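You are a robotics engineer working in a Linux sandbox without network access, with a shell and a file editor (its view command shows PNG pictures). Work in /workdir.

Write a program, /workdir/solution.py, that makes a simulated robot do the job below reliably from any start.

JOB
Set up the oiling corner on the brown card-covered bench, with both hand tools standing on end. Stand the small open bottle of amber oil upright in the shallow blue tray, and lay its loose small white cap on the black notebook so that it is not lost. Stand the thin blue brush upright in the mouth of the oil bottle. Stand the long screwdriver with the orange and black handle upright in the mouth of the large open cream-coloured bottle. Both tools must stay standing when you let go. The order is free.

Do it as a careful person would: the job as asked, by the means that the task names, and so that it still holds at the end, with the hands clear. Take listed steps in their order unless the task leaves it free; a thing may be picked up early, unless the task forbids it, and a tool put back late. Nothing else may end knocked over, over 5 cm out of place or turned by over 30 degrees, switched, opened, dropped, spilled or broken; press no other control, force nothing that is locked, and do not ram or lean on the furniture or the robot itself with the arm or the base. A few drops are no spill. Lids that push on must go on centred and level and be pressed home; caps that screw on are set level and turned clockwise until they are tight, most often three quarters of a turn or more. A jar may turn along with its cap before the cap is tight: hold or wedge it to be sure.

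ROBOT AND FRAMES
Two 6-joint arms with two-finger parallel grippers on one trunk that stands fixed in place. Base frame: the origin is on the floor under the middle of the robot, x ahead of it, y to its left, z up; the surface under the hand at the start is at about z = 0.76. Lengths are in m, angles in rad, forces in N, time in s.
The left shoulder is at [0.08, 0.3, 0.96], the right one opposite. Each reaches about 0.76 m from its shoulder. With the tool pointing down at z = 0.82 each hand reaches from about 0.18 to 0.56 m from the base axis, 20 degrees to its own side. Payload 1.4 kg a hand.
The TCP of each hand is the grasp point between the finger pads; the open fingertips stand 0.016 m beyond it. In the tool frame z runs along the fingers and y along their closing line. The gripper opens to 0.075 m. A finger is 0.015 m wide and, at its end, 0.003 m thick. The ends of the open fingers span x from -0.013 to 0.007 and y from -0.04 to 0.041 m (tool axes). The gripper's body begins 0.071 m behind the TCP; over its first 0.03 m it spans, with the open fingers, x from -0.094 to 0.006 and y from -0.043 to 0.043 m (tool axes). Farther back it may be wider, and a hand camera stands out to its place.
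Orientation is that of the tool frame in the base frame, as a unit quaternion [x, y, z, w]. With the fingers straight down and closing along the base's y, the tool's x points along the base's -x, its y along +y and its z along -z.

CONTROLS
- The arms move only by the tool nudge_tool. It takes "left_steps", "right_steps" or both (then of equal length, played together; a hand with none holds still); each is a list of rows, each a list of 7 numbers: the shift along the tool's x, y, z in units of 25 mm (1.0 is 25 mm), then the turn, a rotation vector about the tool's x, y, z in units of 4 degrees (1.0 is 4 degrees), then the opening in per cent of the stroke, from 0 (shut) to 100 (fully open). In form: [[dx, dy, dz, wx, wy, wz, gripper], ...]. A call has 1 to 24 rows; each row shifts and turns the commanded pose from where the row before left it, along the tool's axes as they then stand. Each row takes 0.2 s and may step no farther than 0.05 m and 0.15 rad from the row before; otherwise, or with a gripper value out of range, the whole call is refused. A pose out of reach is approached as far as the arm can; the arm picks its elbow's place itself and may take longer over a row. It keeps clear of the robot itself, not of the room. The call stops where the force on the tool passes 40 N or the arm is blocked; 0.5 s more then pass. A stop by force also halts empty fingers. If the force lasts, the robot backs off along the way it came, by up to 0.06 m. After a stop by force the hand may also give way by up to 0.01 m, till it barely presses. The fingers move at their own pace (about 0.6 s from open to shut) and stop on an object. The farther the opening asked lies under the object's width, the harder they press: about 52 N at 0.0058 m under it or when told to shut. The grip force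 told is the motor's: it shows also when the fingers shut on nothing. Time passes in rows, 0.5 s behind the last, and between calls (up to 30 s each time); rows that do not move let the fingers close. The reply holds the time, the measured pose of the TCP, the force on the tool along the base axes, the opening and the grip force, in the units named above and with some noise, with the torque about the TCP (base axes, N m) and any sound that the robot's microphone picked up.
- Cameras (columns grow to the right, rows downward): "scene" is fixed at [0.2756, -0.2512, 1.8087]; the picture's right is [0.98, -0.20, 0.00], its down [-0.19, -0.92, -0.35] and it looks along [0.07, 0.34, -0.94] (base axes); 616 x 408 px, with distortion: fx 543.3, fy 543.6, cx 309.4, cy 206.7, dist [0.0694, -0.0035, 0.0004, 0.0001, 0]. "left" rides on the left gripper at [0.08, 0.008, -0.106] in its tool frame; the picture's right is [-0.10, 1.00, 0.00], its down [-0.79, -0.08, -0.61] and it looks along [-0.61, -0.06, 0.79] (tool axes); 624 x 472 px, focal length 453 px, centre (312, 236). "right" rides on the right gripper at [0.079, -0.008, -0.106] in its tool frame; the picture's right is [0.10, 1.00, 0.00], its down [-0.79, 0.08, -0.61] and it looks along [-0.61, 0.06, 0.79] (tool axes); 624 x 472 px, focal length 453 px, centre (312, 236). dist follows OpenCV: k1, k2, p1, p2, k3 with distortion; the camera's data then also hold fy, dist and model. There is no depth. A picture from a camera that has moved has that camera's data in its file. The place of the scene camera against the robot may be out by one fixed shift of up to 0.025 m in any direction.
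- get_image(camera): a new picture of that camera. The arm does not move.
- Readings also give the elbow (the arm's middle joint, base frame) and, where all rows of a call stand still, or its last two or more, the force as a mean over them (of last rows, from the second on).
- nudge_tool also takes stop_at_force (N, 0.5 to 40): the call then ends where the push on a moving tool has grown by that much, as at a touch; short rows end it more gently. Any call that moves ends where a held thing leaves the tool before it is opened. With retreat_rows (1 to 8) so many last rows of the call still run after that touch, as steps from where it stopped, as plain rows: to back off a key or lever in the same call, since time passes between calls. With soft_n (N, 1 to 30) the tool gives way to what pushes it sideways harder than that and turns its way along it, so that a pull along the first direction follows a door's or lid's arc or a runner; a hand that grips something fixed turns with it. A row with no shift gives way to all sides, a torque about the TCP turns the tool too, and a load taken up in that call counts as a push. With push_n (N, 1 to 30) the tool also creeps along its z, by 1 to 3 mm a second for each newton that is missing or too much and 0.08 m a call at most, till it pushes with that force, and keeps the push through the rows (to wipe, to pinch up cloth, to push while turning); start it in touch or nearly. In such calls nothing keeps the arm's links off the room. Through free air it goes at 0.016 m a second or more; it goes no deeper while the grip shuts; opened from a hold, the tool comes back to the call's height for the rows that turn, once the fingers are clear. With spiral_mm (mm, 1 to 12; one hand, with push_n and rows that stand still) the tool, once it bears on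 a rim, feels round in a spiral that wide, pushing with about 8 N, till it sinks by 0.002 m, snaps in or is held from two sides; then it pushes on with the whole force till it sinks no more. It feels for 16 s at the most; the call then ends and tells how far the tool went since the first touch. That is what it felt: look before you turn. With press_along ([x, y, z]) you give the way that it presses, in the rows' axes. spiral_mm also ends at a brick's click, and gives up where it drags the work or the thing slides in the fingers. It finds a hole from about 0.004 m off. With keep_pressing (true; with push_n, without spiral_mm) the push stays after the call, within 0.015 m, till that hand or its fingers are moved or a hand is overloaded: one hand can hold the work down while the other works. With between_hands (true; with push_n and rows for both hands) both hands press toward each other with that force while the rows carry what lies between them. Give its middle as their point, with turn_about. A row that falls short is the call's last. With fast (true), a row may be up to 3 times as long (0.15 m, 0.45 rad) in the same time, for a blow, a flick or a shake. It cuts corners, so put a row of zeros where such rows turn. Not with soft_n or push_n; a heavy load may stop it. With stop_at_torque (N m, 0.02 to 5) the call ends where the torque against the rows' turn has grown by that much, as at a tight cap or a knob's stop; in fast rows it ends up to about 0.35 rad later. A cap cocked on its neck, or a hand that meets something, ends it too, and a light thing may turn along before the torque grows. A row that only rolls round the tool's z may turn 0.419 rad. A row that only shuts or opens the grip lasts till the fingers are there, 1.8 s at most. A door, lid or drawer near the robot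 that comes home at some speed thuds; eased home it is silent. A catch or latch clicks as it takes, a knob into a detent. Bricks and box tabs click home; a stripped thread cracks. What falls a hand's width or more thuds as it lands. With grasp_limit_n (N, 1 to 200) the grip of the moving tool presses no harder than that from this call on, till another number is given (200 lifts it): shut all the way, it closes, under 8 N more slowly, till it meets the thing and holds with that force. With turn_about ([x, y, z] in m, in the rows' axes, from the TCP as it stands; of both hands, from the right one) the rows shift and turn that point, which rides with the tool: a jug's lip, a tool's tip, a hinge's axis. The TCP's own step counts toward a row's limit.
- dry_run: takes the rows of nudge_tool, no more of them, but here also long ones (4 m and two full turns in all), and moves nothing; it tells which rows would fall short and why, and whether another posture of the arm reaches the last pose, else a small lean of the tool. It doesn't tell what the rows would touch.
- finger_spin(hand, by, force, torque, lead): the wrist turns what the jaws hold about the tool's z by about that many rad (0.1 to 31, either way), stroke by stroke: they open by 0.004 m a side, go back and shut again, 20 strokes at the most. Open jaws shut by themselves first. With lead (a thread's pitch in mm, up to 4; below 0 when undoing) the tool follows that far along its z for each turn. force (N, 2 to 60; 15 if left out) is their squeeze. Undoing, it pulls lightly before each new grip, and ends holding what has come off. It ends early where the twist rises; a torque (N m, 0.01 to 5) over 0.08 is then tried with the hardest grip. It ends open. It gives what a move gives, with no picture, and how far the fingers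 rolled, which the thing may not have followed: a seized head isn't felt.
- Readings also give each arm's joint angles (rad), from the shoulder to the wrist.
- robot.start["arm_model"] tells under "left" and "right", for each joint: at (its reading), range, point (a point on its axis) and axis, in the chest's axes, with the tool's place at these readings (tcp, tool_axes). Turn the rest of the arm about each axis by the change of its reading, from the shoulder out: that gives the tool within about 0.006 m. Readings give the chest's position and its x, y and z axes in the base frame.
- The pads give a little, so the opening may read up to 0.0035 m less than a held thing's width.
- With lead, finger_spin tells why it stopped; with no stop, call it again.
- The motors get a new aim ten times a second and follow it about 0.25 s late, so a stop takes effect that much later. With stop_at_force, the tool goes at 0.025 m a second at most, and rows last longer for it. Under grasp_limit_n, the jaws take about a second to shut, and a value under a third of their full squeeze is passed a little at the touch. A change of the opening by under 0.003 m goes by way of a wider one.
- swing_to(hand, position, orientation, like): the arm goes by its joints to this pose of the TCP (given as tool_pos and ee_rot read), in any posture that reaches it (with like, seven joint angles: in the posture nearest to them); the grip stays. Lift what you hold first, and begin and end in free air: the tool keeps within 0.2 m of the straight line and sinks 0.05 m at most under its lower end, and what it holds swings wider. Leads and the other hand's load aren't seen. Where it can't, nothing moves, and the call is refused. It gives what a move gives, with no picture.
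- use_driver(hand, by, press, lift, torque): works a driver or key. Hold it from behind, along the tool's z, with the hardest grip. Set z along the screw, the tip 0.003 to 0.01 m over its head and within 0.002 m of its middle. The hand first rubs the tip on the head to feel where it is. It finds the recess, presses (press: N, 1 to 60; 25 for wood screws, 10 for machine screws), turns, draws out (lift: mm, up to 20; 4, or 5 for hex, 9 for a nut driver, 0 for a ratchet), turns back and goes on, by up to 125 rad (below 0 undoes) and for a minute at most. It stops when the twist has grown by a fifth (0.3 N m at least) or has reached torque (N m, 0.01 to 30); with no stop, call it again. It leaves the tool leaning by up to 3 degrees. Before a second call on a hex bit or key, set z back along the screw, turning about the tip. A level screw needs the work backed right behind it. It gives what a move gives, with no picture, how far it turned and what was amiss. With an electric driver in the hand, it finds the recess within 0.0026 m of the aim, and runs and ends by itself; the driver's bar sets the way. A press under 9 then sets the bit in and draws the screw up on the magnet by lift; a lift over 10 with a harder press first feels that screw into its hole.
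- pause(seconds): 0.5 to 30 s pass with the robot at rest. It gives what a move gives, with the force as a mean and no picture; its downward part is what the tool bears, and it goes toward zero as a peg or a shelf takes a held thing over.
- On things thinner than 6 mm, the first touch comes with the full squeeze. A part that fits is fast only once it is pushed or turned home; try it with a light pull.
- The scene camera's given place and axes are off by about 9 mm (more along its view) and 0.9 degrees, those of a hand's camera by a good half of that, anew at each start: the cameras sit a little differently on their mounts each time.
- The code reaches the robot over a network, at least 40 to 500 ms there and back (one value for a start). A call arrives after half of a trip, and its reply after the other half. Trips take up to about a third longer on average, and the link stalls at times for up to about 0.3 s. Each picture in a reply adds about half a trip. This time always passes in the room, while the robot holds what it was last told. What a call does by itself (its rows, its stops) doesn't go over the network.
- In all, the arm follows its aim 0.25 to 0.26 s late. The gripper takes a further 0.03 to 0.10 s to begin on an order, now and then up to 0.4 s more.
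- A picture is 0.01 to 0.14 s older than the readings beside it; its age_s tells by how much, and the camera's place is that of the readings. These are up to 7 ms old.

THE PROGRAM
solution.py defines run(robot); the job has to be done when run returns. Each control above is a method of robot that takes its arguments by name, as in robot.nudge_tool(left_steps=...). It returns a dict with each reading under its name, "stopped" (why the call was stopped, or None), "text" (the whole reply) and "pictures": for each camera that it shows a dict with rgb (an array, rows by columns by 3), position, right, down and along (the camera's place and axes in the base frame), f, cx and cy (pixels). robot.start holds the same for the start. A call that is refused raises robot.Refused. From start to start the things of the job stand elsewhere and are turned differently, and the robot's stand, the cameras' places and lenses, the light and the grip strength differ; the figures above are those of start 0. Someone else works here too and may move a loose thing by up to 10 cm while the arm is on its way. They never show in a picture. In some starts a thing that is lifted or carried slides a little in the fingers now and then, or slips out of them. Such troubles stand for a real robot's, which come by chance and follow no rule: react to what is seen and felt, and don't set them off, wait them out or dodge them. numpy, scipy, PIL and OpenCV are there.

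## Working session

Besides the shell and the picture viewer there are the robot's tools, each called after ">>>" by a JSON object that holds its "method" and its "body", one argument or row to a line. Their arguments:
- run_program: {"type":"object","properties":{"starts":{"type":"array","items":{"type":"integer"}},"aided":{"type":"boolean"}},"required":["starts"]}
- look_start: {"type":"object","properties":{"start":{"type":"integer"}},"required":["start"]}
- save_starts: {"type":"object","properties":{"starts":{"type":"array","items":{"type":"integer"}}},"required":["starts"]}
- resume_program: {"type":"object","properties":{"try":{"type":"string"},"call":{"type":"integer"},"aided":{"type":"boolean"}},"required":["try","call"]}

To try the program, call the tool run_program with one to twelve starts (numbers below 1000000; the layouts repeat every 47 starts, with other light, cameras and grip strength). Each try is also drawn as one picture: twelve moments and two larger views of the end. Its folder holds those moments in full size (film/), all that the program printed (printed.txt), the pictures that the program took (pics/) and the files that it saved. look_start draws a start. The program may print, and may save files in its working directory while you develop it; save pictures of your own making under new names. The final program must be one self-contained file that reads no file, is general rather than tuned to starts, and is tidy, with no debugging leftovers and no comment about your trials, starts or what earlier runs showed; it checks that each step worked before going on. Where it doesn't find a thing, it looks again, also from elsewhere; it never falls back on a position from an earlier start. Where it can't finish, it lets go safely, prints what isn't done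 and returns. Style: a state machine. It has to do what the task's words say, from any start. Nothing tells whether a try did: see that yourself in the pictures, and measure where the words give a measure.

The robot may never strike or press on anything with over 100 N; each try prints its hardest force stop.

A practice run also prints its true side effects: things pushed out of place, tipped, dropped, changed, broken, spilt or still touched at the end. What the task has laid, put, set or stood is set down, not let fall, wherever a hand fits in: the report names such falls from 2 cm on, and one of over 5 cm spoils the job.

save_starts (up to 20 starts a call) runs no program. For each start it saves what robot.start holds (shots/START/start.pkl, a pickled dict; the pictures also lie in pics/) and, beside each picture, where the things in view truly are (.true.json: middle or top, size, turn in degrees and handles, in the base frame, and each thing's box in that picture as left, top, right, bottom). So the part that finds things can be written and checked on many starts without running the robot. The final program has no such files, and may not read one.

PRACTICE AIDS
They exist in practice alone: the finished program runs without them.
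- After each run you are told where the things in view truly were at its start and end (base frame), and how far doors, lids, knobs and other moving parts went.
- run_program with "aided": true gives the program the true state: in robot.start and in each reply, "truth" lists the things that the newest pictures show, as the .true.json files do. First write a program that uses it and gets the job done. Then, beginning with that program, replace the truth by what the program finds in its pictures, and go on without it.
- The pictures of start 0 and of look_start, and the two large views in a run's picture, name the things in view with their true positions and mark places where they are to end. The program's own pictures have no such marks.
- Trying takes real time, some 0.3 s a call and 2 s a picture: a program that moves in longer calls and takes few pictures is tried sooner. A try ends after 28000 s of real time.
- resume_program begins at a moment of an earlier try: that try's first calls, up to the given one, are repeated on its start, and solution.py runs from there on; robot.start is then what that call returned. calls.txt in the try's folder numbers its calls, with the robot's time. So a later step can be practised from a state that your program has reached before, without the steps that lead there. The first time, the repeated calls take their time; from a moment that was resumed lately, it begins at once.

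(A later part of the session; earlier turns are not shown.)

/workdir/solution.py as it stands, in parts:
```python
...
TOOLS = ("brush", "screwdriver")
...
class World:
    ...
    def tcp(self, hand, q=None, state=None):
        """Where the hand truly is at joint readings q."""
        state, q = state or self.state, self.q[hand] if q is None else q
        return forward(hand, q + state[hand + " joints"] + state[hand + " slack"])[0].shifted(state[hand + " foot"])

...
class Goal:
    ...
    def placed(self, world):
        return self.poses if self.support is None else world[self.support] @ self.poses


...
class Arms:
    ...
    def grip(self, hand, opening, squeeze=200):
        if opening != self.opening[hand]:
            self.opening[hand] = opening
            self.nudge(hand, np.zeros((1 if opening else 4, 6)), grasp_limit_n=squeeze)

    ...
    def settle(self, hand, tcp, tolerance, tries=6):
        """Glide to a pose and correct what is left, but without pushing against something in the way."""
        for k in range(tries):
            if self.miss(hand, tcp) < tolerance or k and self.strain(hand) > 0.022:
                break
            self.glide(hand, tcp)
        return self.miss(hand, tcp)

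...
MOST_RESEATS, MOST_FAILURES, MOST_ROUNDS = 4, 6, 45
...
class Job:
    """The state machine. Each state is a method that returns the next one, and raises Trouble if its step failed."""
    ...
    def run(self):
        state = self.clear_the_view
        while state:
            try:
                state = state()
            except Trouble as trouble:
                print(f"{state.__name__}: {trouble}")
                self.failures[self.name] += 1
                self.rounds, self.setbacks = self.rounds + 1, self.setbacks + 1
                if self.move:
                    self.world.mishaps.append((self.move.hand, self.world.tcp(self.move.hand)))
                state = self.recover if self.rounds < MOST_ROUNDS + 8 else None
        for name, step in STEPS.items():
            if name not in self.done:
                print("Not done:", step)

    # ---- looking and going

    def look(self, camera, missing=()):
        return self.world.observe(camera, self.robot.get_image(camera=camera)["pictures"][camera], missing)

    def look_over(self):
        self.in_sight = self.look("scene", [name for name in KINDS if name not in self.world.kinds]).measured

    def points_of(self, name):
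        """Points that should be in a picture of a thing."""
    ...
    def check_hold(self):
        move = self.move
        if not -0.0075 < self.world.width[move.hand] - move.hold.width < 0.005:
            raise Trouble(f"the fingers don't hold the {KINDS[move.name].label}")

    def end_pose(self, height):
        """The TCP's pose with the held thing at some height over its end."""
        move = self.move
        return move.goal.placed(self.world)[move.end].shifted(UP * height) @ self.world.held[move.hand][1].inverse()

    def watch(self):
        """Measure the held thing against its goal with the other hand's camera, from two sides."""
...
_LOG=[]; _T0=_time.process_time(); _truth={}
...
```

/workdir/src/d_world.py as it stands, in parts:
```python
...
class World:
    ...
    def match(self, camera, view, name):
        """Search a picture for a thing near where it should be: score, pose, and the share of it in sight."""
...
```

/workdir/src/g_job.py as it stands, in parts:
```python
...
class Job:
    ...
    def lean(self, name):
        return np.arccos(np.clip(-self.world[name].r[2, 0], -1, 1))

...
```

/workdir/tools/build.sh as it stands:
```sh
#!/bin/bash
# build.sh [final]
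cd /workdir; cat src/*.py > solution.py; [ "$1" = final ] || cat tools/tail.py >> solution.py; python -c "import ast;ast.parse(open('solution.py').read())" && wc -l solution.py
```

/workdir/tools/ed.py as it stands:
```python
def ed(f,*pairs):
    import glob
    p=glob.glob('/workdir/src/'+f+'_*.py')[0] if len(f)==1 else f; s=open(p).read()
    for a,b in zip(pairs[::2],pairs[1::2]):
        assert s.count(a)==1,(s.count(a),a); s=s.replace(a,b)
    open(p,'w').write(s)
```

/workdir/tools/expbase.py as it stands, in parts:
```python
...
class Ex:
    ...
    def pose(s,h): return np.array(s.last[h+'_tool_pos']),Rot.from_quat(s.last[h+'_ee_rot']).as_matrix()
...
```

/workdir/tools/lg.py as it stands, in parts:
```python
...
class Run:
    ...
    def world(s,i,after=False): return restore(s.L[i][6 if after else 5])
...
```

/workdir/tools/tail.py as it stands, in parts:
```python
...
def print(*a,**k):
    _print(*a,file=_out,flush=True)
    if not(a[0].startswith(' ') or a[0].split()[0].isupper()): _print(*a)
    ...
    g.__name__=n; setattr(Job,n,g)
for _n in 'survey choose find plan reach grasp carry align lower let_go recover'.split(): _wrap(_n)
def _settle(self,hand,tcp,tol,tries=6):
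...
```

```bash
cd /workdir; export OMP_NUM_THREADS=1 OPENBLAS_NUM_THREADS=1; cd tools; python t_lean.py 017 021 022 023 024 > /tmp/lean.txt 2>&1; python - <<'EOF'
import re
rows=[]
for l in open('/tmp/lean.txt'):
    m=re.match(r'v(\d) (\d+) +(\d+) hand/long +(\d+) est long +(\S+) narrow +(\S+) z +(\S+) tilt0 .*-> long +(\S+) narrow +(\S+) \| true total +(\d+) z(\d+)',l)
    if m: rows.append([float(x) for x in m.groups()])
import numpy as np
a=np.array(rows); print(len(a))
for lo,hi in((0,15),(15,33),(33,50),(50,70),(70,91)):
    line='hand/long %d-%d: '%(lo,hi)
    for zl,zh in((-9,-1.5),(-1.5,-.7),(-.7,0.1),(0.1,9)):
        k=(a[:,3]>=lo)&(a[:,3]<hi)&(a[:,6]>=zl)&(a[:,6]<zh)
        line+=' z[%.1f,%.1f) %d/%d'%(zl,zh,(a[k,9]<=7).sum(),k.sum())
    print(line)
for r in a[np.argsort(a[:,3])]: print('v%d %d/%d h%d z%.1f n%.1f l%.1f ->%d,%d t%d;'%(r[0],r[1],r[2],r[3],r[6],r[5],r[4],r[7],r[8],r[9]),end=' ')
EOF
```

```text
89
hand/long 0-15:  z[-9.0,-1.5) 0/0 z[-1.5,-0.7) 2/2 z[-0.7,0.1) 0/2 z[0.1,9.0) 0/3
hand/long 15-33:  z[-9.0,-1.5) 4/4 z[-1.5,-0.7) 6/6 z[-0.7,0.1) 2/5 z[0.1,9.0) 1/6
hand/long 33-50:  z[-9.0,-1.5) 2/2 z[-1.5,-0.7) 5/6 z[-0.7,0.1) 4/5 z[0.1,9.0) 4/5
hand/long 50-70:  z[-9.0,-1.5) 8/9 z[-1.5,-0.7) 9/10 z[-0.7,0.1) 3/7 z[0.1,9.0) 2/5
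hand/long 70-91:  z[-9.0,-1.5) 3/4 z[-1.5,-0.7) 3/4 z[-0.7,0.1) 2/2 z[0.1,9.0) 0/2
v9 24/32 h1 z0.3 n-1.1 l2.3 ->-9,8 t11; v9 22/21 h1 z-0.8 n0.2 l-0.5 ->-1,-1 t4; v9 24/33 h4 z0.0 n-1.2 l-0.8 ->-9,-10 t12; v9 24/37 h5 z-0.6 n-1.0 l1.4 ->-2,-12 t10; v9 24/36 h12 z0.1 n-0.3 l-1.8 ->1,12 t13; v9 22/15 h12 z2.2 n-1.8 l0.3 ->-13,6 t11; v9 17/11 h13 z-1.3 n-0.1 l0.3 ->0,0 t3; v9 24/37 h15 z0.9 n-0.5 l1.6 ->2,17 t15; v9 17/17 h16 z4.4 n-0.2 l-2.8 ->13,-3 t11; v1 23/27 h17 z-1.8 n-0.2 l1.4 ->1,-2 t2; v1 23/29 h18 z-1.4 n0.2 l-0.3 ->1,1 t4; v9 24/37 h20 z-0.2 n0.5 l1.5 ->-2,-11 t9; v1 23/28 h22 z-1.4 n-0.4 l-0.9 ->-4,0 t4; v0 23/27 h23 z-0.3 n-0.3 l-1.9 ->3,-9 t6; v1 23/27 h24 z-1.5 n0.1 l-0.1 ->-2,-1 t4; v3 23/27 h24 z-1.1 n-0.3 l-0.0 ->1,0 t4; v1 23/29 h25 z-1.5 n0.2 l0.2 ->1,1 t4; v9 21/6 h25 z-0.6 n-1.4 l-0.6 ->3,-14 t13; v3 23/27 h25 z-2.0 n-0.8 l0.4 ->-1,0 t3; v3 23/29 h26 z-2.9 n0.4 l0.1 ->1,2 t7; v2 23/29 h26 z-2.0 n0.1 l0.8 ->1,0 t5; v9 22/26 h27 z0.2 n0.6 l-0.0 ->1,0 t1; v9 24/37 h28 z0.3 n-0.6 l0.5 ->-2,-14 t12; v9 17/23 h29 z1.8 n0.5 l0.4 ->7,-13 t11; v0 23/30 h30 z-0.5 n0.2 l1.0 ->0,-3 t1; v0 23/27 h30 z-1.0 n-0.6 l-2.1 ->0,0 t4; v9 24/37 h31 z0.4 n0.1 l2.0 ->-3,-11 t12; v9 24/32 h31 z-0.2 n-1.1 l1.6 ->0,15 t15; v2 23/29 h33 z-0.1 n1.0 l-1.3 ->0,0 t3; v9 24/34 h34 z-0.5 n-0.8 l-1.2 ->2,2 t3; v0 23/30 h34 z-1.4 n1.4 l0.2 ->0,-1 t5; v0 23/29 h34 z-1.7 n0.7 l-0.3 ->0,-1 t4; v0 23/29 h35 z-1.5 n0.2 l-1.5 ->1,1 t4; v9 24/36 h35 z-1.4 n-0.5 l-0.3 ->0,3 t4; v9 17/3 h36 z-0.1 n0.1 l1.4 ->1,13 t18; v2 23/30 h36 z-1.0 n1.3 l-0.0 ->-1,-1 t8; v0 23/28 h38 z-2.5 n-1.0 l-0.1 ->1,1 t5; v9 22/20 h38 z0.2 n1.0 l-0.4 ->0,-1 t5; v1 23/30 h40 z-0.7 n-0.1 l0.1 ->0,-1 t4; v9 22/19 h41 z0.3 n1.4 l1.1 ->2,-8 t6; v9 21/13 h43 z1.4 n0.8 l1.9 ->0,-5 t2; v9 24/35 h46 z-0.8 n0.9 l1.3 ->1,-1 t3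; v9 21/16 h46 z3.3 n-1.1 l1.6 ->0,-10 t12; v3 23/28 h46 z0.1 n0.6 l-0.4 ->-2,0 t2; v9 17/9 h46 z-0.4 n-0.8 l-0.3 ->1,-1 t3; v9 24/33 h49 z-1.0 n0.8 l0.5 ->0,0 t0; v0 23/29 h50 z-0.5 n1.2 l-0.9 ->2,0 t2; v9 21/8 h52 z3.1 n0.4 l0.6 ->0,-14 t13; v9 21/5 h52 z-0.6 n-1.8 l0.0 ->3,15 t18; v0 23/28 h53 z-1.3 n0.3 l-0.2 ->0,1 t4; v2 23/28 h53 z-2.5 n-0.7 l-0.6 ->0,0 t5; v0 23/27 h53 z-1.1 n0.6 l-0.6 ->-1,1 t3; v1 23/27 h54 z0.1 n1.7 l0.8 ->1,-1 t1; v3 23/30 h55 z-3.8 n-0.7 l-0.3 ->0,-1 t1; v2 23/30 h56 z-2.9 n0.2 l-0.4 ->1,0 t10; v9 22/25 h56 z1.7 n-0.9 l0.6 ->-5,12 t18; v9 17/14 h57 z3.2 n-0.9 l0.3 ->1,-13 t11; v9 24/31 h57 z-2.2 n-0.1 l-0.5 ->0,2 t5; v0 23/28 h58 z-1.1 n0.2 l-1.2 ->0,-1 t4; v2 23/28 h59 z-1.6 n1.1 l0.5 ->-1,0 t4; v9 22/22 h59 z-1.4 n0.5 l-0.7 ->1,0 t4; v3 23/28 h60 z-2.2 n-1.1 l0.6 ->0,-1 t2; v0 23/27 h61 z-0.5 n1.0 l0.8 ->0,15 t18; v1 23/28 h61 z0.5 n2.0 l-0.4 ->1,-5 t4; v3 23/28 h61 z-1.0 n-0.1 l0.0 ->0,0 t3; v1 23/28 h62 z-1.5 n-0.1 l1.4 ->-7,17 t20; v3 23/29 h62 z-1.5 n0.5 l-0.9 ->-1,-1 t2; v3 23/29 h63 z-1.9 n-0.2 l-0.6 ->0,0 t4; v9 24/38 h64 z-2.4 n-0.1 l-0.4 ->3,-3 t3; v0 23/30 h65 z-0.9 n0.4 l0.3 ->0,0 t4; v0 23/30 h66 z-0.9 n-0.4 l-0.2 ->-5,-1 t2; v9 22/27 h67 z-0.2 n-0.5 l-0.3 ->-4,16 t19; v2 23/30 h67 z-1.5 n0.4 l0.2 ->0,1 t1; v9 24/32 h68 z-0.7 n1.8 l1.6 ->0,-2 t3; v9 21/2 h68 z-0.2 n0.4 l-0.1 ->1,-1 t3; v2 23/27 h69 z-0.3 n1.6 l0.4 ->1,-15 t13; v3 23/30 h69 z-2.0 n0.3 l0.8 ->-1,1 t3; v3 23/27 h70 z-0.9 n2.0 l-1.0 ->0,-13 t12; v0 23/29 h71 z-1.5 n1.1 l0.0 ->1,-8 t6; v2 23/27 h77 z-3.0 n0.7 l-0.1 ->3,-14 t12; v1 23/30 h81 z-1.9 n0.8 l-0.8 ->0,0 t4; v9 22/24 h82 z-0.7 n0.3 l-1.1 ->0,-1 t2; v3 23/30 h82 z1.6 n2.3 l2.2 ->1,-9 t12; v2 23/28 h82 z-2.8 n-0.6 l0.3 ->-4,-1 t3; v0 23/28 h83 z-2.9 n0.1 l-0.1 ->-1,-1 t3; v1 23/30 h84 z3.1 n2.6 l0.8 ->-2,-13 t12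; v1 23/29 h86 z-0.1 n1.3 l-0.4 ->1,3 t6; v2 23/29 h87 z-1.2 n1.8 l-0.3 ->1,-1 t1; v2 23/27 h89 z-1.2 n0.5 l-1.6 ->0,-1 t3; 
```

```bash
cd /workdir; cat tools/exp_tail.py; for s in 32 33 36 37; do grep -B2 "LET_GO screwdriver" runs/024_start$s/dev.txt | grep "settle 1.5" ; done; echo; for s in 27 28 29 30; do grep -B3 "LET_GO screwdriver" runs/023_start$s/dev.txt | grep -v "settle 0.8\|^--\|LET_GO\|   L" | head -16 ; done | cut -c1-110
```

```text
# ---- experiment: reseat again and again, with several ways of letting go
ASKEW=-1; MOST_RESEATS=12; MOST_FAILURES=14; MOST_ROUNDS=60
def _seat(self):
    arms,move,W=self.arms,self.move,self.world; h=move.hand; v=self.placed['screwdriver']%4
    print('      VARIANT',v); _LOG.append(('variant',self.robot.n,v))
    arms.settle(h,self.end_pose(.005),.0008,8)
    if v<2: arms.settle(h,self.end_pose(0.),.0015,3)
    else:
        arms.settle(h,self.end_pose(.0025),.0007,4); arms.settle(h,self.end_pose(-.001),.001,2)
    if v==3:
        end=move.goal.placed(W)[move.end]; g=W.held[h][1].inverse()
        for a in (.09,-.09,0): arms.glide(h,end.moved(np.r_[0,0,-.001,0,0,a])@g)
    self.v=v
Job.seat=_seat
_let_go1=Job.let_go
def let_go(self):
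    m=self.move
    if m.name=='screwdriver' and m.goal.on_end and self.v%2: self.arms.grip(m.hand,self.world.width[m.hand]+.004)
    return _let_go1(self)
Job.let_go=let_go
      settle 1.5: 5.5 4.2 2.3 3.0 strain 9.9 err [ 1.5 -1.4  2.2]
      settle 1.5: 4.6 3.2 2.4 2.5 strain 4.1 err [ 1.2 -1.2  1.8]
      settle 1.5: 5.0 2.8 2.7 2.3 strain 5.0 err [1.4 1.3 1.3]
      settle 1.5: 3.5 4.3 2.6 2.6 strain 4.4 err [0.5 1.6 2. ]
      settle 1.5: 4.6 4.9 1.3 strain 2.2 err [0.8 0.1 1. ]
      settle 1.5: 6.1 2.8 1.9 2.5 strain 6.1 err [ 0.4 -1.4  2. ]
      settle 1.5: 4.7 0.7 strain 4.8 err [-0.2 -0.4  0.6]
      settle 1.5: 6.1 3.7 3.1 2.7 strain 8.4 err [ 1.3 -0.6  2.3]
      settle 1.5: 5.0 3.2 3.0 3.1 strain 5.6 err [ 1.2 -0.7  2.8]
      settle 1.5: 4.9 1.8 2.0 1.8 strain 3.4 err [1.  0.7 1.3]
      settle 1.5: 5.8 3.7 3.4 2.1 strain 7.8 err [ 1.  -0.8  1.7]
      settle 1.5: 7.7 3.4 2.6 2.4 strain 8.0 err [0.3 0.6 2.3]

      VARIANT 0
      settle 1.5: 4.4 7.5 1.7 1.9 strain 3.4 err [ 0.3 -1.1  1.5]
      VARIANT 1
      settle 1.5: 4.4 2.9 2.3 1.7 strain 4.5 err [ 0.5 -0.6  1.5]
      settle 0.7: 2.2 2.3 0.6 strain 3.4 err [-0.1  0.1  0.5]
      settle 1.0: 4.0 0.7 strain 3.3 err [ 0.5 -0.5  0. ]
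      settle 0.7: 2.1 1.1 1.4 1.2 2.3 strain 7.1 err [ 0.7 -2.1 -0.6]
      settle 1.0: 3.6 2.4 2.2 strain 4.3 err [ 0.7 -0.7  2. ]
      VARIANT 0
      settle 1.5: 5.3 3.4 3.2 2.4 strain 4.4 err [-0.1  2.2  0.9]
      VARIANT 1
      settle 1.5: 4.7 4.4 1.8 2.5 strain 5.9 err [ 1.3 -1.1  1.9]
      settle 0.7: 5.2 1.5 0.6 strain 14.1 err [ 0.1 -0.4 -0.5]
      settle 1.0: 3.1 3.1 2.2 strain 2.9 err [0.7 1.1 1.7]
      settle 0.7: 2.2 1.3 1.1 0.6 strain 11.6 err [ 0.4 -0.3 -0.3]
      settle 1.0: 3.2 2.7 2.3 strain 2.0 err [ 0.2 -0.4  2.3]
      VARIANT 0
      settle 1.5: 3.0 3.1 1.6 1.3 strain 2.9 err [-0.1  0.9  0.9]
      VARIANT 1
      settle 1.5: 5.5 0.7 strain 3.4 err [0.2 0.6 0. ]
      settle 0.7: 3.1 3.1 1.3 2.5 1.9 strain 2.3 err [-0.8 -1.3 -1.1]
      settle 1.0: 2.8 1.9 1.6 strain 3.9 err [ 0.8 -0.5  1.3]
      settle 0.7: 2.9 3.7 2.0 2.3 3.5 strain 13.9 err [ 0.9 -0.7  3.3]
      settle 1.0: 6.9 2.2 1.3 strain 4.7 err [ 0.7 -0.6  0.9]
      VARIANT 0
      settle 1.5: 5.5 5.6 1.1 strain 3.5 err [-0.9 -0.1 -0.5]
      VARIANT 1
      settle 1.5: 5.7 4.9 1.1 strain 3.3 err [-0.2 -1.   0.1]
      settle 0.7: 2.6 2.2 0.8 1.6 0.6 strain 10.6 err [-0.3  0.3  0.4]
      settle 1.0: 4.0 1.9 1.1 strain 5.7 err [-0.8  0.7  0.4]
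      settle 0.7: 2.3 3.3 1.9 2.2 0.9 strain 15.1 err [ 0.3 -0.  -0.7]
      settle 1.0: 2.8 4.8 1.3 strain 4.7 err [-0.6  0.5  1.1]
      VARIANT 0
      settle 1.5: 5.1 2.7 2.0 1.9 strain 1.6 err [ 1.1 -0.1  1.5]
      VARIANT 1
      settle 1.5: 4.8 1.7 1.5 1.4 strain 5.5 err [ 0.4 -0.5  1.3]
      settle 0.7: 2.8 1.6 1.6 1.4 0.7 strain 2.8 err [ 0.4 -0.6  0.1]
      settle 1.0: 3.6 3.4 3.1 strain 7.2 err [ 1.  -0.8  2.8]
      settle 0.7: 2.8 3.0 1.4 0.9 1.0 strain 10.2 err [0.4 0.1 0.9]
      settle 1.0: 4.4 2.7 2.4 strain 3.4 err [ 0.8 -1.6  1.7]
      VARIANT 0
      settle 1.5: 5.3 6.5 2.1 0.7 strain 6.9 err [ 0.5 -0.   0.3]
      VARIANT 1
      settle 1.5: 4.8 4.3 0.9 strain 1.9 err [0.3 0.  0.6]
      settle 0.7: 1.9 0.7 strain 2.9 err [-0.  -0.2 -0.1]
      settle 1.0: 3.4 2.6 2.2 strain 1.6 err [1.3 0.5 1.8]
      settle 0.7: 2.1 2.3 2.3 1.8 1.1 strain 17.6 err [-0.5  0.9  0.2]
      settle 1.0: 3.8 2.4 1.6 strain 4.0 err [ 0.8 -0.2  1.3]
      VARIANT 0
      settle 1.5: 5.2 1.3 strain 2.6 err [0.7 0.5 0.6]
      VARIANT 1
      settle 1.5: 4.6 2.0 1.6 2.2 strain 6.9 err [0.7 0.3 2. ]
      settle 0.7: 2.4 1.8 0.9 1.5 0.8 strain 7.0 err [-0.6  0.4 -0.3]
      settle 1.0: 3.3 3.1 2.2 strain 4.7 err [0.9 0.1 2. ]
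      settle 0.7: 2.6 3.3 1.2 1.3 2.8 strain 5.3 err [ 1.1 -1.2  2.3]
      settle 1.0: 6.0 2.7 2.3 strain 5.8 err [ 0.7 -1.1  1.9]
      VARIANT 0
      settle 1.5: 5.3 1.1 strain 1.4 err [0.2 0.1 1. ]
      VARIANT 1
      settle 1.5: 6.4 1.8 1.1 strain 3.4 err [-0.2  0.   1.1]
      settle 0.7: 2.5 2.7 2.8 0.5 strain 15.8 err [-0.4 -0.1 -0.2]
      settle 1.0: 3.3 3.5 0.6 strain 3.3 err [ 0.  -0.5  0.1]
      settle 0.7: 1.9 1.1 0.8 1.9 1.6 strain 11.3 err [0.6 0.8 1.3]
      settle 1.0: 4.9 2.7 2.5 strain 5.2 err [1.  0.9 2.2]
```

```bash
cd /workdir/tools; cat > e1.py <<'EOF'
from ed import ed
ed('g','''        if move.name == "screwdriver" and move.goal.on_end:
            self.watch()
            arms.settle(move.hand, self.end_pose(0.005), 0.0008, 8)
        tips_low = move.name in TOOLS and not move.goal.on_end
        arms.settle(move.hand, self.end_pose(0.002 * tips_low), 0.0015, 3 if move.goal.on_end else 2)
        self.check_hold()
        return self.let_go
''','''        if move.name == "screwdriver" and move.goal.on_end:
            return self.seat
        tips_low = move.name in TOOLS and not move.goal.on_end
        arms.settle(move.hand, self.end_pose(0.002 * tips_low), 0.0015, 3 if move.goal.on_end else 2)
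        self.check_hold()
        return self.let_go

    def seat(self):
        """Centre the screwdriver's collar by sight just above the rim, and press it lightly into the mouth."""
        self.watch()
        self.arms.settle(self.move.hand, self.end_pose(0.005), 0.0008, 8)
        self.arms.settle(self.move.hand, self.end_pose(0.0), 0.0015, 3)
        self.check_hold()
        return self.let_go
''','''        """Lower in short stretches. The screwdriver's collar is centred by sight just above the rim."""''','''        """Lower the held thing in short stretches, making sure that it meets nothing on the way."""''')
EOF
python e1.py; rm e1.py; cat > exp_tail.py <<'EOF'

# ---- experiment: reseat again and again, with several ways of letting go
ASKEW=-1; MOST_RESEATS=15; MOST_FAILURES=17; MOST_ROUNDS=70
def seat(self):
    arms,move,W=self.arms,self.move,self.world; h=move.hand; v=self.placed['screwdriver']%4
    self.watch()
    print('      VARIANT',v); _LOG.append(('variant',self.robot.n,v))
    arms.settle(h,self.end_pose(.005),.0008,8)
    if v in(0,2): arms.settle(h,self.end_pose(-.002),.001,3)
    elif v==1: arms.settle(h,self.end_pose(-.004),.001,3)
    else:
        for k in range(6):
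            if k and W.tcp(h).p[2]-self.end_pose(0.).p[2]<.0005: break
            arms.settle(h,self.end_pose(-.001),.0005,1)
    self.v=v; self.check_hold(); return self.let_go
Job.seat=seat
_let_go1=Job.let_go
def let_go(self):
    m=self.move
    if m.name=='screwdriver' and m.goal.on_end and self.v==2: self.arms.grip(m.hand,self.world.width[m.hand]+.004)
    return _let_go1(self)
Job.let_go=let_go
EOF
cd ..; tools/build.sh; cat tools/exp_tail.py >> solution.py
```

```text
1710 solution.py
```

>>> {"method": "run_program", "body": {
  "starts": [37,32,36,25],
  "aided": true
}}

```text
start 37: the program ran to its end; ended at 1588 s after 960 calls; force stops 0; side effects: none; picture: runs/025_start37/film.png
truly, at the start (base frame, m): small oil bottle middle [0.654, -0.197, 0.809], turned -5.0 degrees; bobbin tray middle [0.47, -0.04, 0.769], turned 90.0 degrees; small lint brush middle [0.388, -0.154, 0.764], turned -41.0 degrees; cross screwdriver middle [0.292, -0.056, 0.777], turned -80.0 degrees; large glue bottle middle [0.545, -0.193, 0.846], turned -4.0 degrees; lid middle [0.37, 0.01, 0.768], turned 90.0 degrees; tally book middle [0.311, 0.189, 0.768], turned -169.0 degrees; masking tape roll middle [0.432, -0.25, 0.782], turned 90.0 degrees; shoe upper middle [0.578, 0.161, 0.829], its own corners [[0.586, 0.243, 0.813], [0.522, 0.222, 0.814], [0.567, 0.062, 0.813], [0.644, 0.087, 0.811]], 100% lying open; shoe upper middle [0.577, 0.161, 0.826], its own corners [[0.586, 0.243, 0.811], [0.522, 0.222, 0.81], [0.567, 0.062, 0.81], [0.643, 0.087, 0.809]], 100% lying open; shoe upper middle [0.577, 0.161, 0.824], its own corners [[0.586, 0.243, 0.807], [0.522, 0.222, 0.808], [0.567, 0.062, 0.807], [0.643, 0.087, 0.807]], 100% lying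 open; shoe upper middle [0.577, 0.161, 0.821], its own corners [[0.586, 0.243, 0.805], [0.522, 0.222, 0.805], [0.567, 0.062, 0.804], [0.643, 0.087, 0.804]], 100% lying open; shoe upper middle [0.578, 0.161, 0.818], its own corners [[0.586, 0.243, 0.802], [0.522, 0.222, 0.802], [0.568, 0.062, 0.802], [0.643, 0.087, 0.802]], 100% lying open; shoe upper middle [0.578, 0.161, 0.816], its own corners [[0.586, 0.243, 0.8], [0.523, 0.222, 0.8], [0.568, 0.062, 0.8], [0.643, 0.087, 0.8]], 100% lying open; strap snippet middle [0.378, -0.062, 0.762], its own corners [[0.386, -0.071, 0.762], [0.383, -0.052, 0.762], [0.369, -0.054, 0.762], [0.372, -0.073, 0.762]], 100% lying open; red basket middle [0.627, 0.146, 0.814], turned 108.0 degrees
truly, at the end (base frame, m): small oil bottle middle [0.473, -0.04, 0.814], turned 39.0 degrees; bobbin tray middle [0.47, -0.04, 0.769], turned 90.0 degrees; small lint brush middle [0.475, -0.041, 0.824], turned 180.0 degrees; cross screwdriver middle [0.511, -0.181, 0.929], turned -109.0 degrees; large glue bottle middle [0.513, -0.178, 0.846], turned -9.0 degrees; lid middle [0.31, 0.188, 0.781], turned 112.0 degrees; tally book middle [0.311, 0.189, 0.768], turned -169.0 degrees; masking tape roll middle [0.432, -0.25, 0.782], turned 90.0 degrees
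end t1588 calls 960 cpu 163

start 32: the program ran to its end; ended at 1712 s after 964 calls; force stops 0; side effects: none; picture: runs/025_start32/film.png
truly, at the start (base frame, m): small oil bottle middle [0.619, -0.35, 0.809], turned -90.0 degrees; bobbin tray middle [0.52, -0.09, 0.769], turned 90.0 degrees; small lint brush middle [0.438, -0.149, 0.766], turned 78.0 degrees; cross screwdriver middle [0.325, -0.125, 0.777], turned 98.0 degrees; large glue bottle middle [0.62, -0.249, 0.846], turned -5.0 degrees; lid middle [0.42, -0.04, 0.768], turned 90.0 degrees; tally book middle [0.369, 0.139, 0.768], turned -175.0 degrees; shoe upper middle [0.628, 0.111, 0.829], its own corners [[0.636, 0.193, 0.813], [0.572, 0.172, 0.814], [0.617, 0.012, 0.813], [0.694, 0.037, 0.811]], 100% lying open; shoe upper middle [0.627, 0.111, 0.826], its own corners [[0.636, 0.193, 0.811], [0.572, 0.172, 0.81], [0.617, 0.012, 0.81], [0.693, 0.037, 0.809]], 100% lying open; shoe upper middle [0.627, 0.111, 0.824], its own corners [[0.636, 0.193, 0.807], [0.572, 0.172, 0.808], [0.617, 0.012, 0.807], [0.693, 0.037, 0.807]], 100% lying open; shoe upper middle [0.627, 0.111, 0.821], its own corners [[0.636, 0.193, 0.805], [0.572, 0.172, 0.805], [0.617, 0.012, 0.804], [0.693, 0.037, 0.804]], 100% lying open; shoe upper middle [0.628, 0.111, 0.818], its own corners [[0.636, 0.193, 0.802], [0.572, 0.172, 0.802], [0.618, 0.012, 0.802], [0.693, 0.037, 0.802]], 100% lying open; shoe upper middle [0.628, 0.111, 0.816], its own corners [[0.636, 0.193, 0.8], [0.573, 0.172, 0.8], [0.618, 0.012, 0.8], [0.693, 0.037, 0.8]], 100% lying open; red basket middle [0.677, 0.096, 0.814], turned 108.0 degrees; black insole board pack middle [0.677, 0.096, 0.782], turned 108.0 degrees;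 masking tape roll middle [0.482, -0.3, 0.782], turned 90.0 degrees
truly, at the end (base frame, m): small oil bottle middle [0.519, -0.091, 0.814], turned -56.0 degrees; bobbin tray middle [0.52, -0.09, 0.769], turned 90.0 degrees; small lint brush middle [0.519, -0.09, 0.825], turned -179.0 degrees; cross screwdriver middle [0.617, -0.243, 0.93], turned 101.0 degrees; large glue bottle middle [0.62, -0.249, 0.846], turned -5.0 degrees; lid middle [0.371, 0.138, 0.781], turned 95.0 degrees; tally book middle [0.369, 0.139, 0.768], turned -175.0 degrees; masking tape roll middle [0.482, -0.3, 0.782], turned 90.0 degrees
reach: the screwdriver is not where it was
reach: things have moved about the screwdriver
end t1711 calls 964 cpu 155

start 36: the program ran to its end; ended at 1850 s after 987 calls; force stops 0; side effects: none; picture: runs/025_start36/film.png
truly, at the start (base frame, m): small oil bottle middle [0.646, -0.142, 0.809], turned 90.0 degrees; bobbin tray middle [0.47, 0.01, 0.769], turned 90.0 degrees; small lint brush middle [0.335, 0.033, 0.766], turned 92.0 degrees; cross screwdriver middle [0.265, -0.014, 0.777], turned 89.0 degrees; large glue bottle middle [0.549, -0.159, 0.846], turned 123.0 degrees; lid middle [0.37, 0.06, 0.768], turned 90.0 degrees; tally book middle [0.312, 0.284, 0.768], turned 155.0 degrees; masking tape roll middle [0.432, -0.2, 0.782], turned 90.0 degrees; shoe upper middle [0.578, 0.211, 0.829], its own corners [[0.586, 0.293, 0.813], [0.522, 0.272, 0.814], [0.567, 0.112, 0.813], [0.644, 0.137, 0.811]], 100% lying open; shoe upper middle [0.577, 0.211, 0.826], its own corners [[0.586, 0.293, 0.811], [0.522, 0.272, 0.81], [0.567, 0.112, 0.81], [0.643, 0.137, 0.809]], 100% lying open; shoe upper middle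 [0.577, 0.211, 0.824], its own corners [[0.586, 0.293, 0.807], [0.522, 0.272, 0.808], [0.567, 0.112, 0.807], [0.643, 0.137, 0.807]], 100% lying open; shoe upper middle [0.577, 0.211, 0.821], its own corners [[0.586, 0.293, 0.805], [0.522, 0.272, 0.805], [0.567, 0.112, 0.804], [0.643, 0.137, 0.804]], 100% lying open; shoe upper middle [0.578, 0.211, 0.818], its own corners [[0.586, 0.293, 0.802], [0.522, 0.272, 0.802], [0.568, 0.112, 0.802], [0.643, 0.137, 0.802]], 100% lying open; shoe upper middle [0.578, 0.211, 0.816], its own corners [[0.586, 0.293, 0.8], [0.523, 0.272, 0.8], [0.568, 0.112, 0.8], [0.643, 0.137, 0.8]], 100% lying open; red basket middle [0.627, 0.196, 0.814], turned 108.0 degrees; black insole board pack middle [0.627, 0.196, 0.782], turned 108.0 degrees
truly, at the end (base frame, m): small oil bottle middle [0.469, 0.008, 0.814], turned 101.0 degrees; bobbin tray middle [0.47, 0.01, 0.769], turned 90.0 degrees; small lint brush middle [0.47, 0.01, 0.825], turned 179.0 degrees; cross screwdriver middle [0.513, -0.141, 0.928], turned -135.0 degrees; large glue bottle middle [0.517, -0.139, 0.846], turned 117.0 degrees; lid middle [0.311, 0.284, 0.781], turned 125.0 degrees; tally book middle [0.312, 0.284, 0.768], turned 155.0 degrees
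end t1849 calls 987 cpu 192

start 25: the program ran to its end; ended at 1723 s after 1032 calls; force stops 0; side effects: none; picture: runs/025_start25/film.png
truly, at the start (base frame, m): small oil bottle middle [0.686, -0.194, 0.809], turned -125.0 degrees; bobbin tray middle [0.52, -0.04, 0.769], turned 90.0 degrees; small lint brush middle [0.449, -0.127, 0.765], turned -86.0 degrees; cross screwdriver middle [0.382, -0.169, 0.775], turned -98.0 degrees; large glue bottle middle [0.589, -0.225, 0.846], turned -6.0 degrees; lid middle [0.42, 0.01, 0.768], turned 90.0 degrees; tally book middle [0.4, 0.17, 0.768], turned 180.0 degrees; masking tape roll middle [0.482, -0.25, 0.782], turned 90.0 degrees; strap snippet middle [0.428, -0.062, 0.762], its own corners [[0.436, -0.071, 0.762], [0.433, -0.052, 0.762], [0.419, -0.054, 0.762], [0.422, -0.073, 0.762]], 100% lying open; shoe upper middle [0.628, 0.161, 0.829], its own corners [[0.636, 0.243, 0.813], [0.572, 0.222, 0.814], [0.617, 0.062, 0.813], [0.694, 0.087, 0.811]], 100% lying open; shoe upper middle [0.627, 0.161, 0.826], its own corners [[0.636, 0.243, 0.811], [0.572, 0.222, 0.81], [0.617, 0.062, 0.81], [0.693, 0.087, 0.809]], 100% lying open; shoe upper middle [0.627, 0.161, 0.824], its own corners [[0.636, 0.243, 0.807], [0.572, 0.222, 0.808], [0.617, 0.062, 0.807], [0.693, 0.087, 0.807]], 100% lying open; shoe upper middle [0.627, 0.161, 0.821], its own corners [[0.636, 0.243, 0.805], [0.572, 0.222, 0.805], [0.617, 0.062, 0.804], [0.693, 0.087, 0.804]], 100% lying open; shoe upper middle [0.628, 0.161, 0.818], its own corners [[0.636, 0.243, 0.802], [0.572, 0.222, 0.802], [0.618, 0.062, 0.802], [0.693, 0.087, 0.802]], 100% lying open; shoe upper middle [0.628, 0.161, 0.816], its own corners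 [[0.636, 0.243, 0.8], [0.573, 0.222, 0.8], [0.618, 0.062, 0.8], [0.693, 0.087, 0.8]], 100% lying open; red basket middle [0.677, 0.146, 0.814], turned 108.0 degrees
truly, at the end (base frame, m): small oil bottle middle [0.518, -0.039, 0.814], turned -126.0 degrees; bobbin tray middle [0.52, -0.04, 0.769], turned 90.0 degrees; small lint brush middle [0.519, -0.037, 0.825], turned -180.0 degrees; cross screwdriver middle [0.588, -0.265, 0.928], turned -90.0 degrees; large glue bottle middle [0.588, -0.261, 0.846], turned -7.0 degrees; lid middle [0.398, 0.172, 0.781], turned 108.0 degrees; tally book middle [0.4, 0.17, 0.768], turned 180.0 degrees; masking tape roll middle [0.482, -0.25, 0.782], turned 90.0 degrees
end t1722 calls 1032 cpu 148
```

```bash
cd /workdir; export OMP_NUM_THREADS=1 OPENBLAS_NUM_THREADS=1; cd tools; cat > t_lean2.py <<'EOF'
import re,sys,numpy as np
rows=[]
for l in open('/tmp/lean.txt'):
    m=re.match(r'v(\d) (\d+) +(\d+) hand/long +(\d+) est long +(\S+) narrow +(\S+) z +(\S+) tilt0 .*-> long +(\S+) narrow +(\S+) \| true total +(\d+) z(\d+)',l)
    if m: rows.append([float(x) for x in m.groups()])
a=np.array(rows); print(len(a))
for v in np.unique(a[:,0]):
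    b=a[a[:,0]==v]; print('v%d ok %d/%d'%(v,(b[:,9]<=7).sum(),len(b)),' '.join('%d:h%d,z%.1f,%d/%d,t%d'%(r[2],r[3],r[6],r[7],r[8],r[9]) for r in b[np.argsort(b[:,6])]))
EOF
python t_lean.py 025 > /tmp/lean.txt 2>&1; python t_lean2.py; python t_truth.py 025 | cut -c1-120
```

```text
62
v0 ok 11/16 25:h27,z-4.1,1/0,t4 36:h78,z-3.6,0/-1,t2 36:h44,z-3.5,1/2,t7 32:h44,z-3.4,1/14,t17 25:h12,z-3.2,0/0,t4 36:h43,z-3.2,1/0,t3 32:h45,z-2.8,2/14,t17 32:h1,z-2.7,-1/0,t3 25:h25,z-2.6,0/1,t4 37:h19,z-2.4,0/0,t4 32:h69,z-2.4,-1/0,t4 37:h41,z-2.0,-3/-14,t16 37:h27,z-1.9,1/1,t4 37:h24,z-1.5,-3/-9,t7 25:h53,z-0.8,-5/3,t10 36:h57,z-0.6,-1/-15,t13
v1 ok 13/16 36:h43,z-4.2,1/-2,t2 25:h25,z-4.1,-2/0,t4 25:h55,z-3.9,0/0,t5 36:h45,z-3.8,0/-1,t3 25:h12,z-3.6,-2/-1,t4 37:h56,z-3.3,-2/0,t3 32:h44,z-3.1,1/12,t17 36:h43,z-3.1,1/-1,t1 36:h34,z-2.6,1/-1,t3 25:h32,z-2.5,-1/1,t5 32:h53,z-2.2,-1/-15,t16 37:h5,z-2.1,-1/1,t4 32:h44,z-1.5,-2/1,t2 37:h12,z-1.2,-1/-1,t4 32:h14,z-0.6,-3/4,t5 37:h45,z-0.4,-3/15,t13
v2 ok 12/15 37:h63,z-4.3,-2/0,t3 36:h44,z-3.9,1/0,t4 36:h41,z-3.4,0/0,t3 25:h25,z-3.4,1/1,t4 36:h44,z-3.3,0/-2,t4 25:h12,z-2.7,-1/-1,t5 32:h44,z-2.4,2/15,t16 37:h63,z-2.4,3/14,t14 37:h11,z-2.3,-1/0,t2 37:h15,z-2.2,0/0,t4 32:h23,z-1.8,-2/0,t2 32:h45,z-1.3,3/8,t10 25:h40,z-1.0,-2/0,t4 25:h48,z-1.0,2/0,t4 36:h73,z-0.8,0/0,t3
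v3 ok 10/15 36:h45,z-3.6,0/-1,t4 25:h28,z-3.3,1/0,t5 36:h45,z-3.1,0/0,t4 36:h54,z-2.8,-1/0,t3 36:h87,z-2.8,1/0,t4 37:h12,z-2.3,-1/-15,t15 25:h56,z-2.1,0/0,t4 25:h56,z-2.0,0/1,t4 25:h41,z-2.0,0/1,t4 37:h26,z-1.9,-1/0,t4 37:h4,z-1.7,-1/0,t3 32:h54,z-1.6,1/-13,t17 32:h44,z-1.5,4/15,t17 32:h14,z-0.9,-5/-17,t16 37:h60,z-0.0,-5/15,t12
025_start25
  END oil-tray [-2.  1.] cap-nb [-2.  2. 13.] brush [ 1.  2. 11.] 90 scr [ 0. -4. 82.] 87
025_start32
  L43 c150 reach/screwdriver screwdriver [ 0.357 -0.202  0.775 97.   ] d [ 32. -77.  -2.  -1.]
  L44 c151 reach/screwdriver screwdriver [ 0.358 -0.207  0.775 97.   ] d [ 1. -5.  0.  0.]
  END oil-tray [-1. -1.] cap-nb [ 2. -1. 13.] brush [ 0.  1. 11.] 90 scr [-3.  6. 84.] 79
025_start36
  L189 c668 choose/screwdriver glue [  0.516  -0.139   0.846 118.   ] d [ 0.  1.  0. -3.]
  END oil-tray [-1. -2.] cap-nb [-1.  0. 13.] brush [ 1.  2. 11.] 90 scr [-4. -2. 82.] 87
025_start37
  L109 c379 grasp/screwdriver glue [ 0.512 -0.178  0.846 -9.   ] d [-2. -3.  0. -5.]
  END oil-tray [3. 0.] cap-nb [-1. -1. 13.] brush [ 2. -1. 10.] 90 scr [-2. -3. 83.] 92
```

```bash
cd /workdir/tools; cat > e1.py <<'EOF'
from ed import ed
ed('g','''        self.arms.settle(self.move.hand, self.end_pose(0.0), 0.0015, 3)
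        self.check_hold()
        return self.let_go
''','''        self.arms.settle(self.move.hand, self.end_pose(-0.004), 0.001, 3)
        self.check_hold()
        self.shun_pose()
        return self.let_go
''','''                if self.move:
                    self.world.mishaps.append((self.move.hand, self.world.tcp(self.move.hand)))
''','''                if self.move:
                    self.shun_pose()
''','''    # ---- looking and going
''','''    def shun_pose(self):
        """Should this step have to be repeated, let it rather be with the hand in another pose."""
        self.world.mishaps.append((self.move.hand, self.world.tcp(self.move.hand)))

    # ---- looking and going
''')
EOF
python e1.py; rm e1.py; sed -i 's/carry align lower let_go/carry align lower seat let_go/' tail.py; cd ..; tools/build.sh; awk 'length>120' src/*.py | wc -l; awk 'length>120{print FILENAME":"FNR": "length}' src/*.py | tr '\n' ' '
```

```text
1715 solution.py
18
src/c_vision.py:86: 122 src/c_vision.py:92: 121 src/d_world.py:200: 127 src/d_world.py:209: 121 src/d_world.py:224: 121 src/d_world.py:319: 121 src/d_world.py:340: 123 src/e_planning.py:191: 130 src/e_planning.py:207: 125 src/e_planning.py:218: 121 src/e_planning.py:241: 126 src/e_planning.py:280: 124 src/f_motion.py:64: 123 src/g_job.py:153: 121 src/g_job.py:154: 121 src/g_job.py:212: 122 src/g_job.py:272: 124 src/g_job.py:343: 131 
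```

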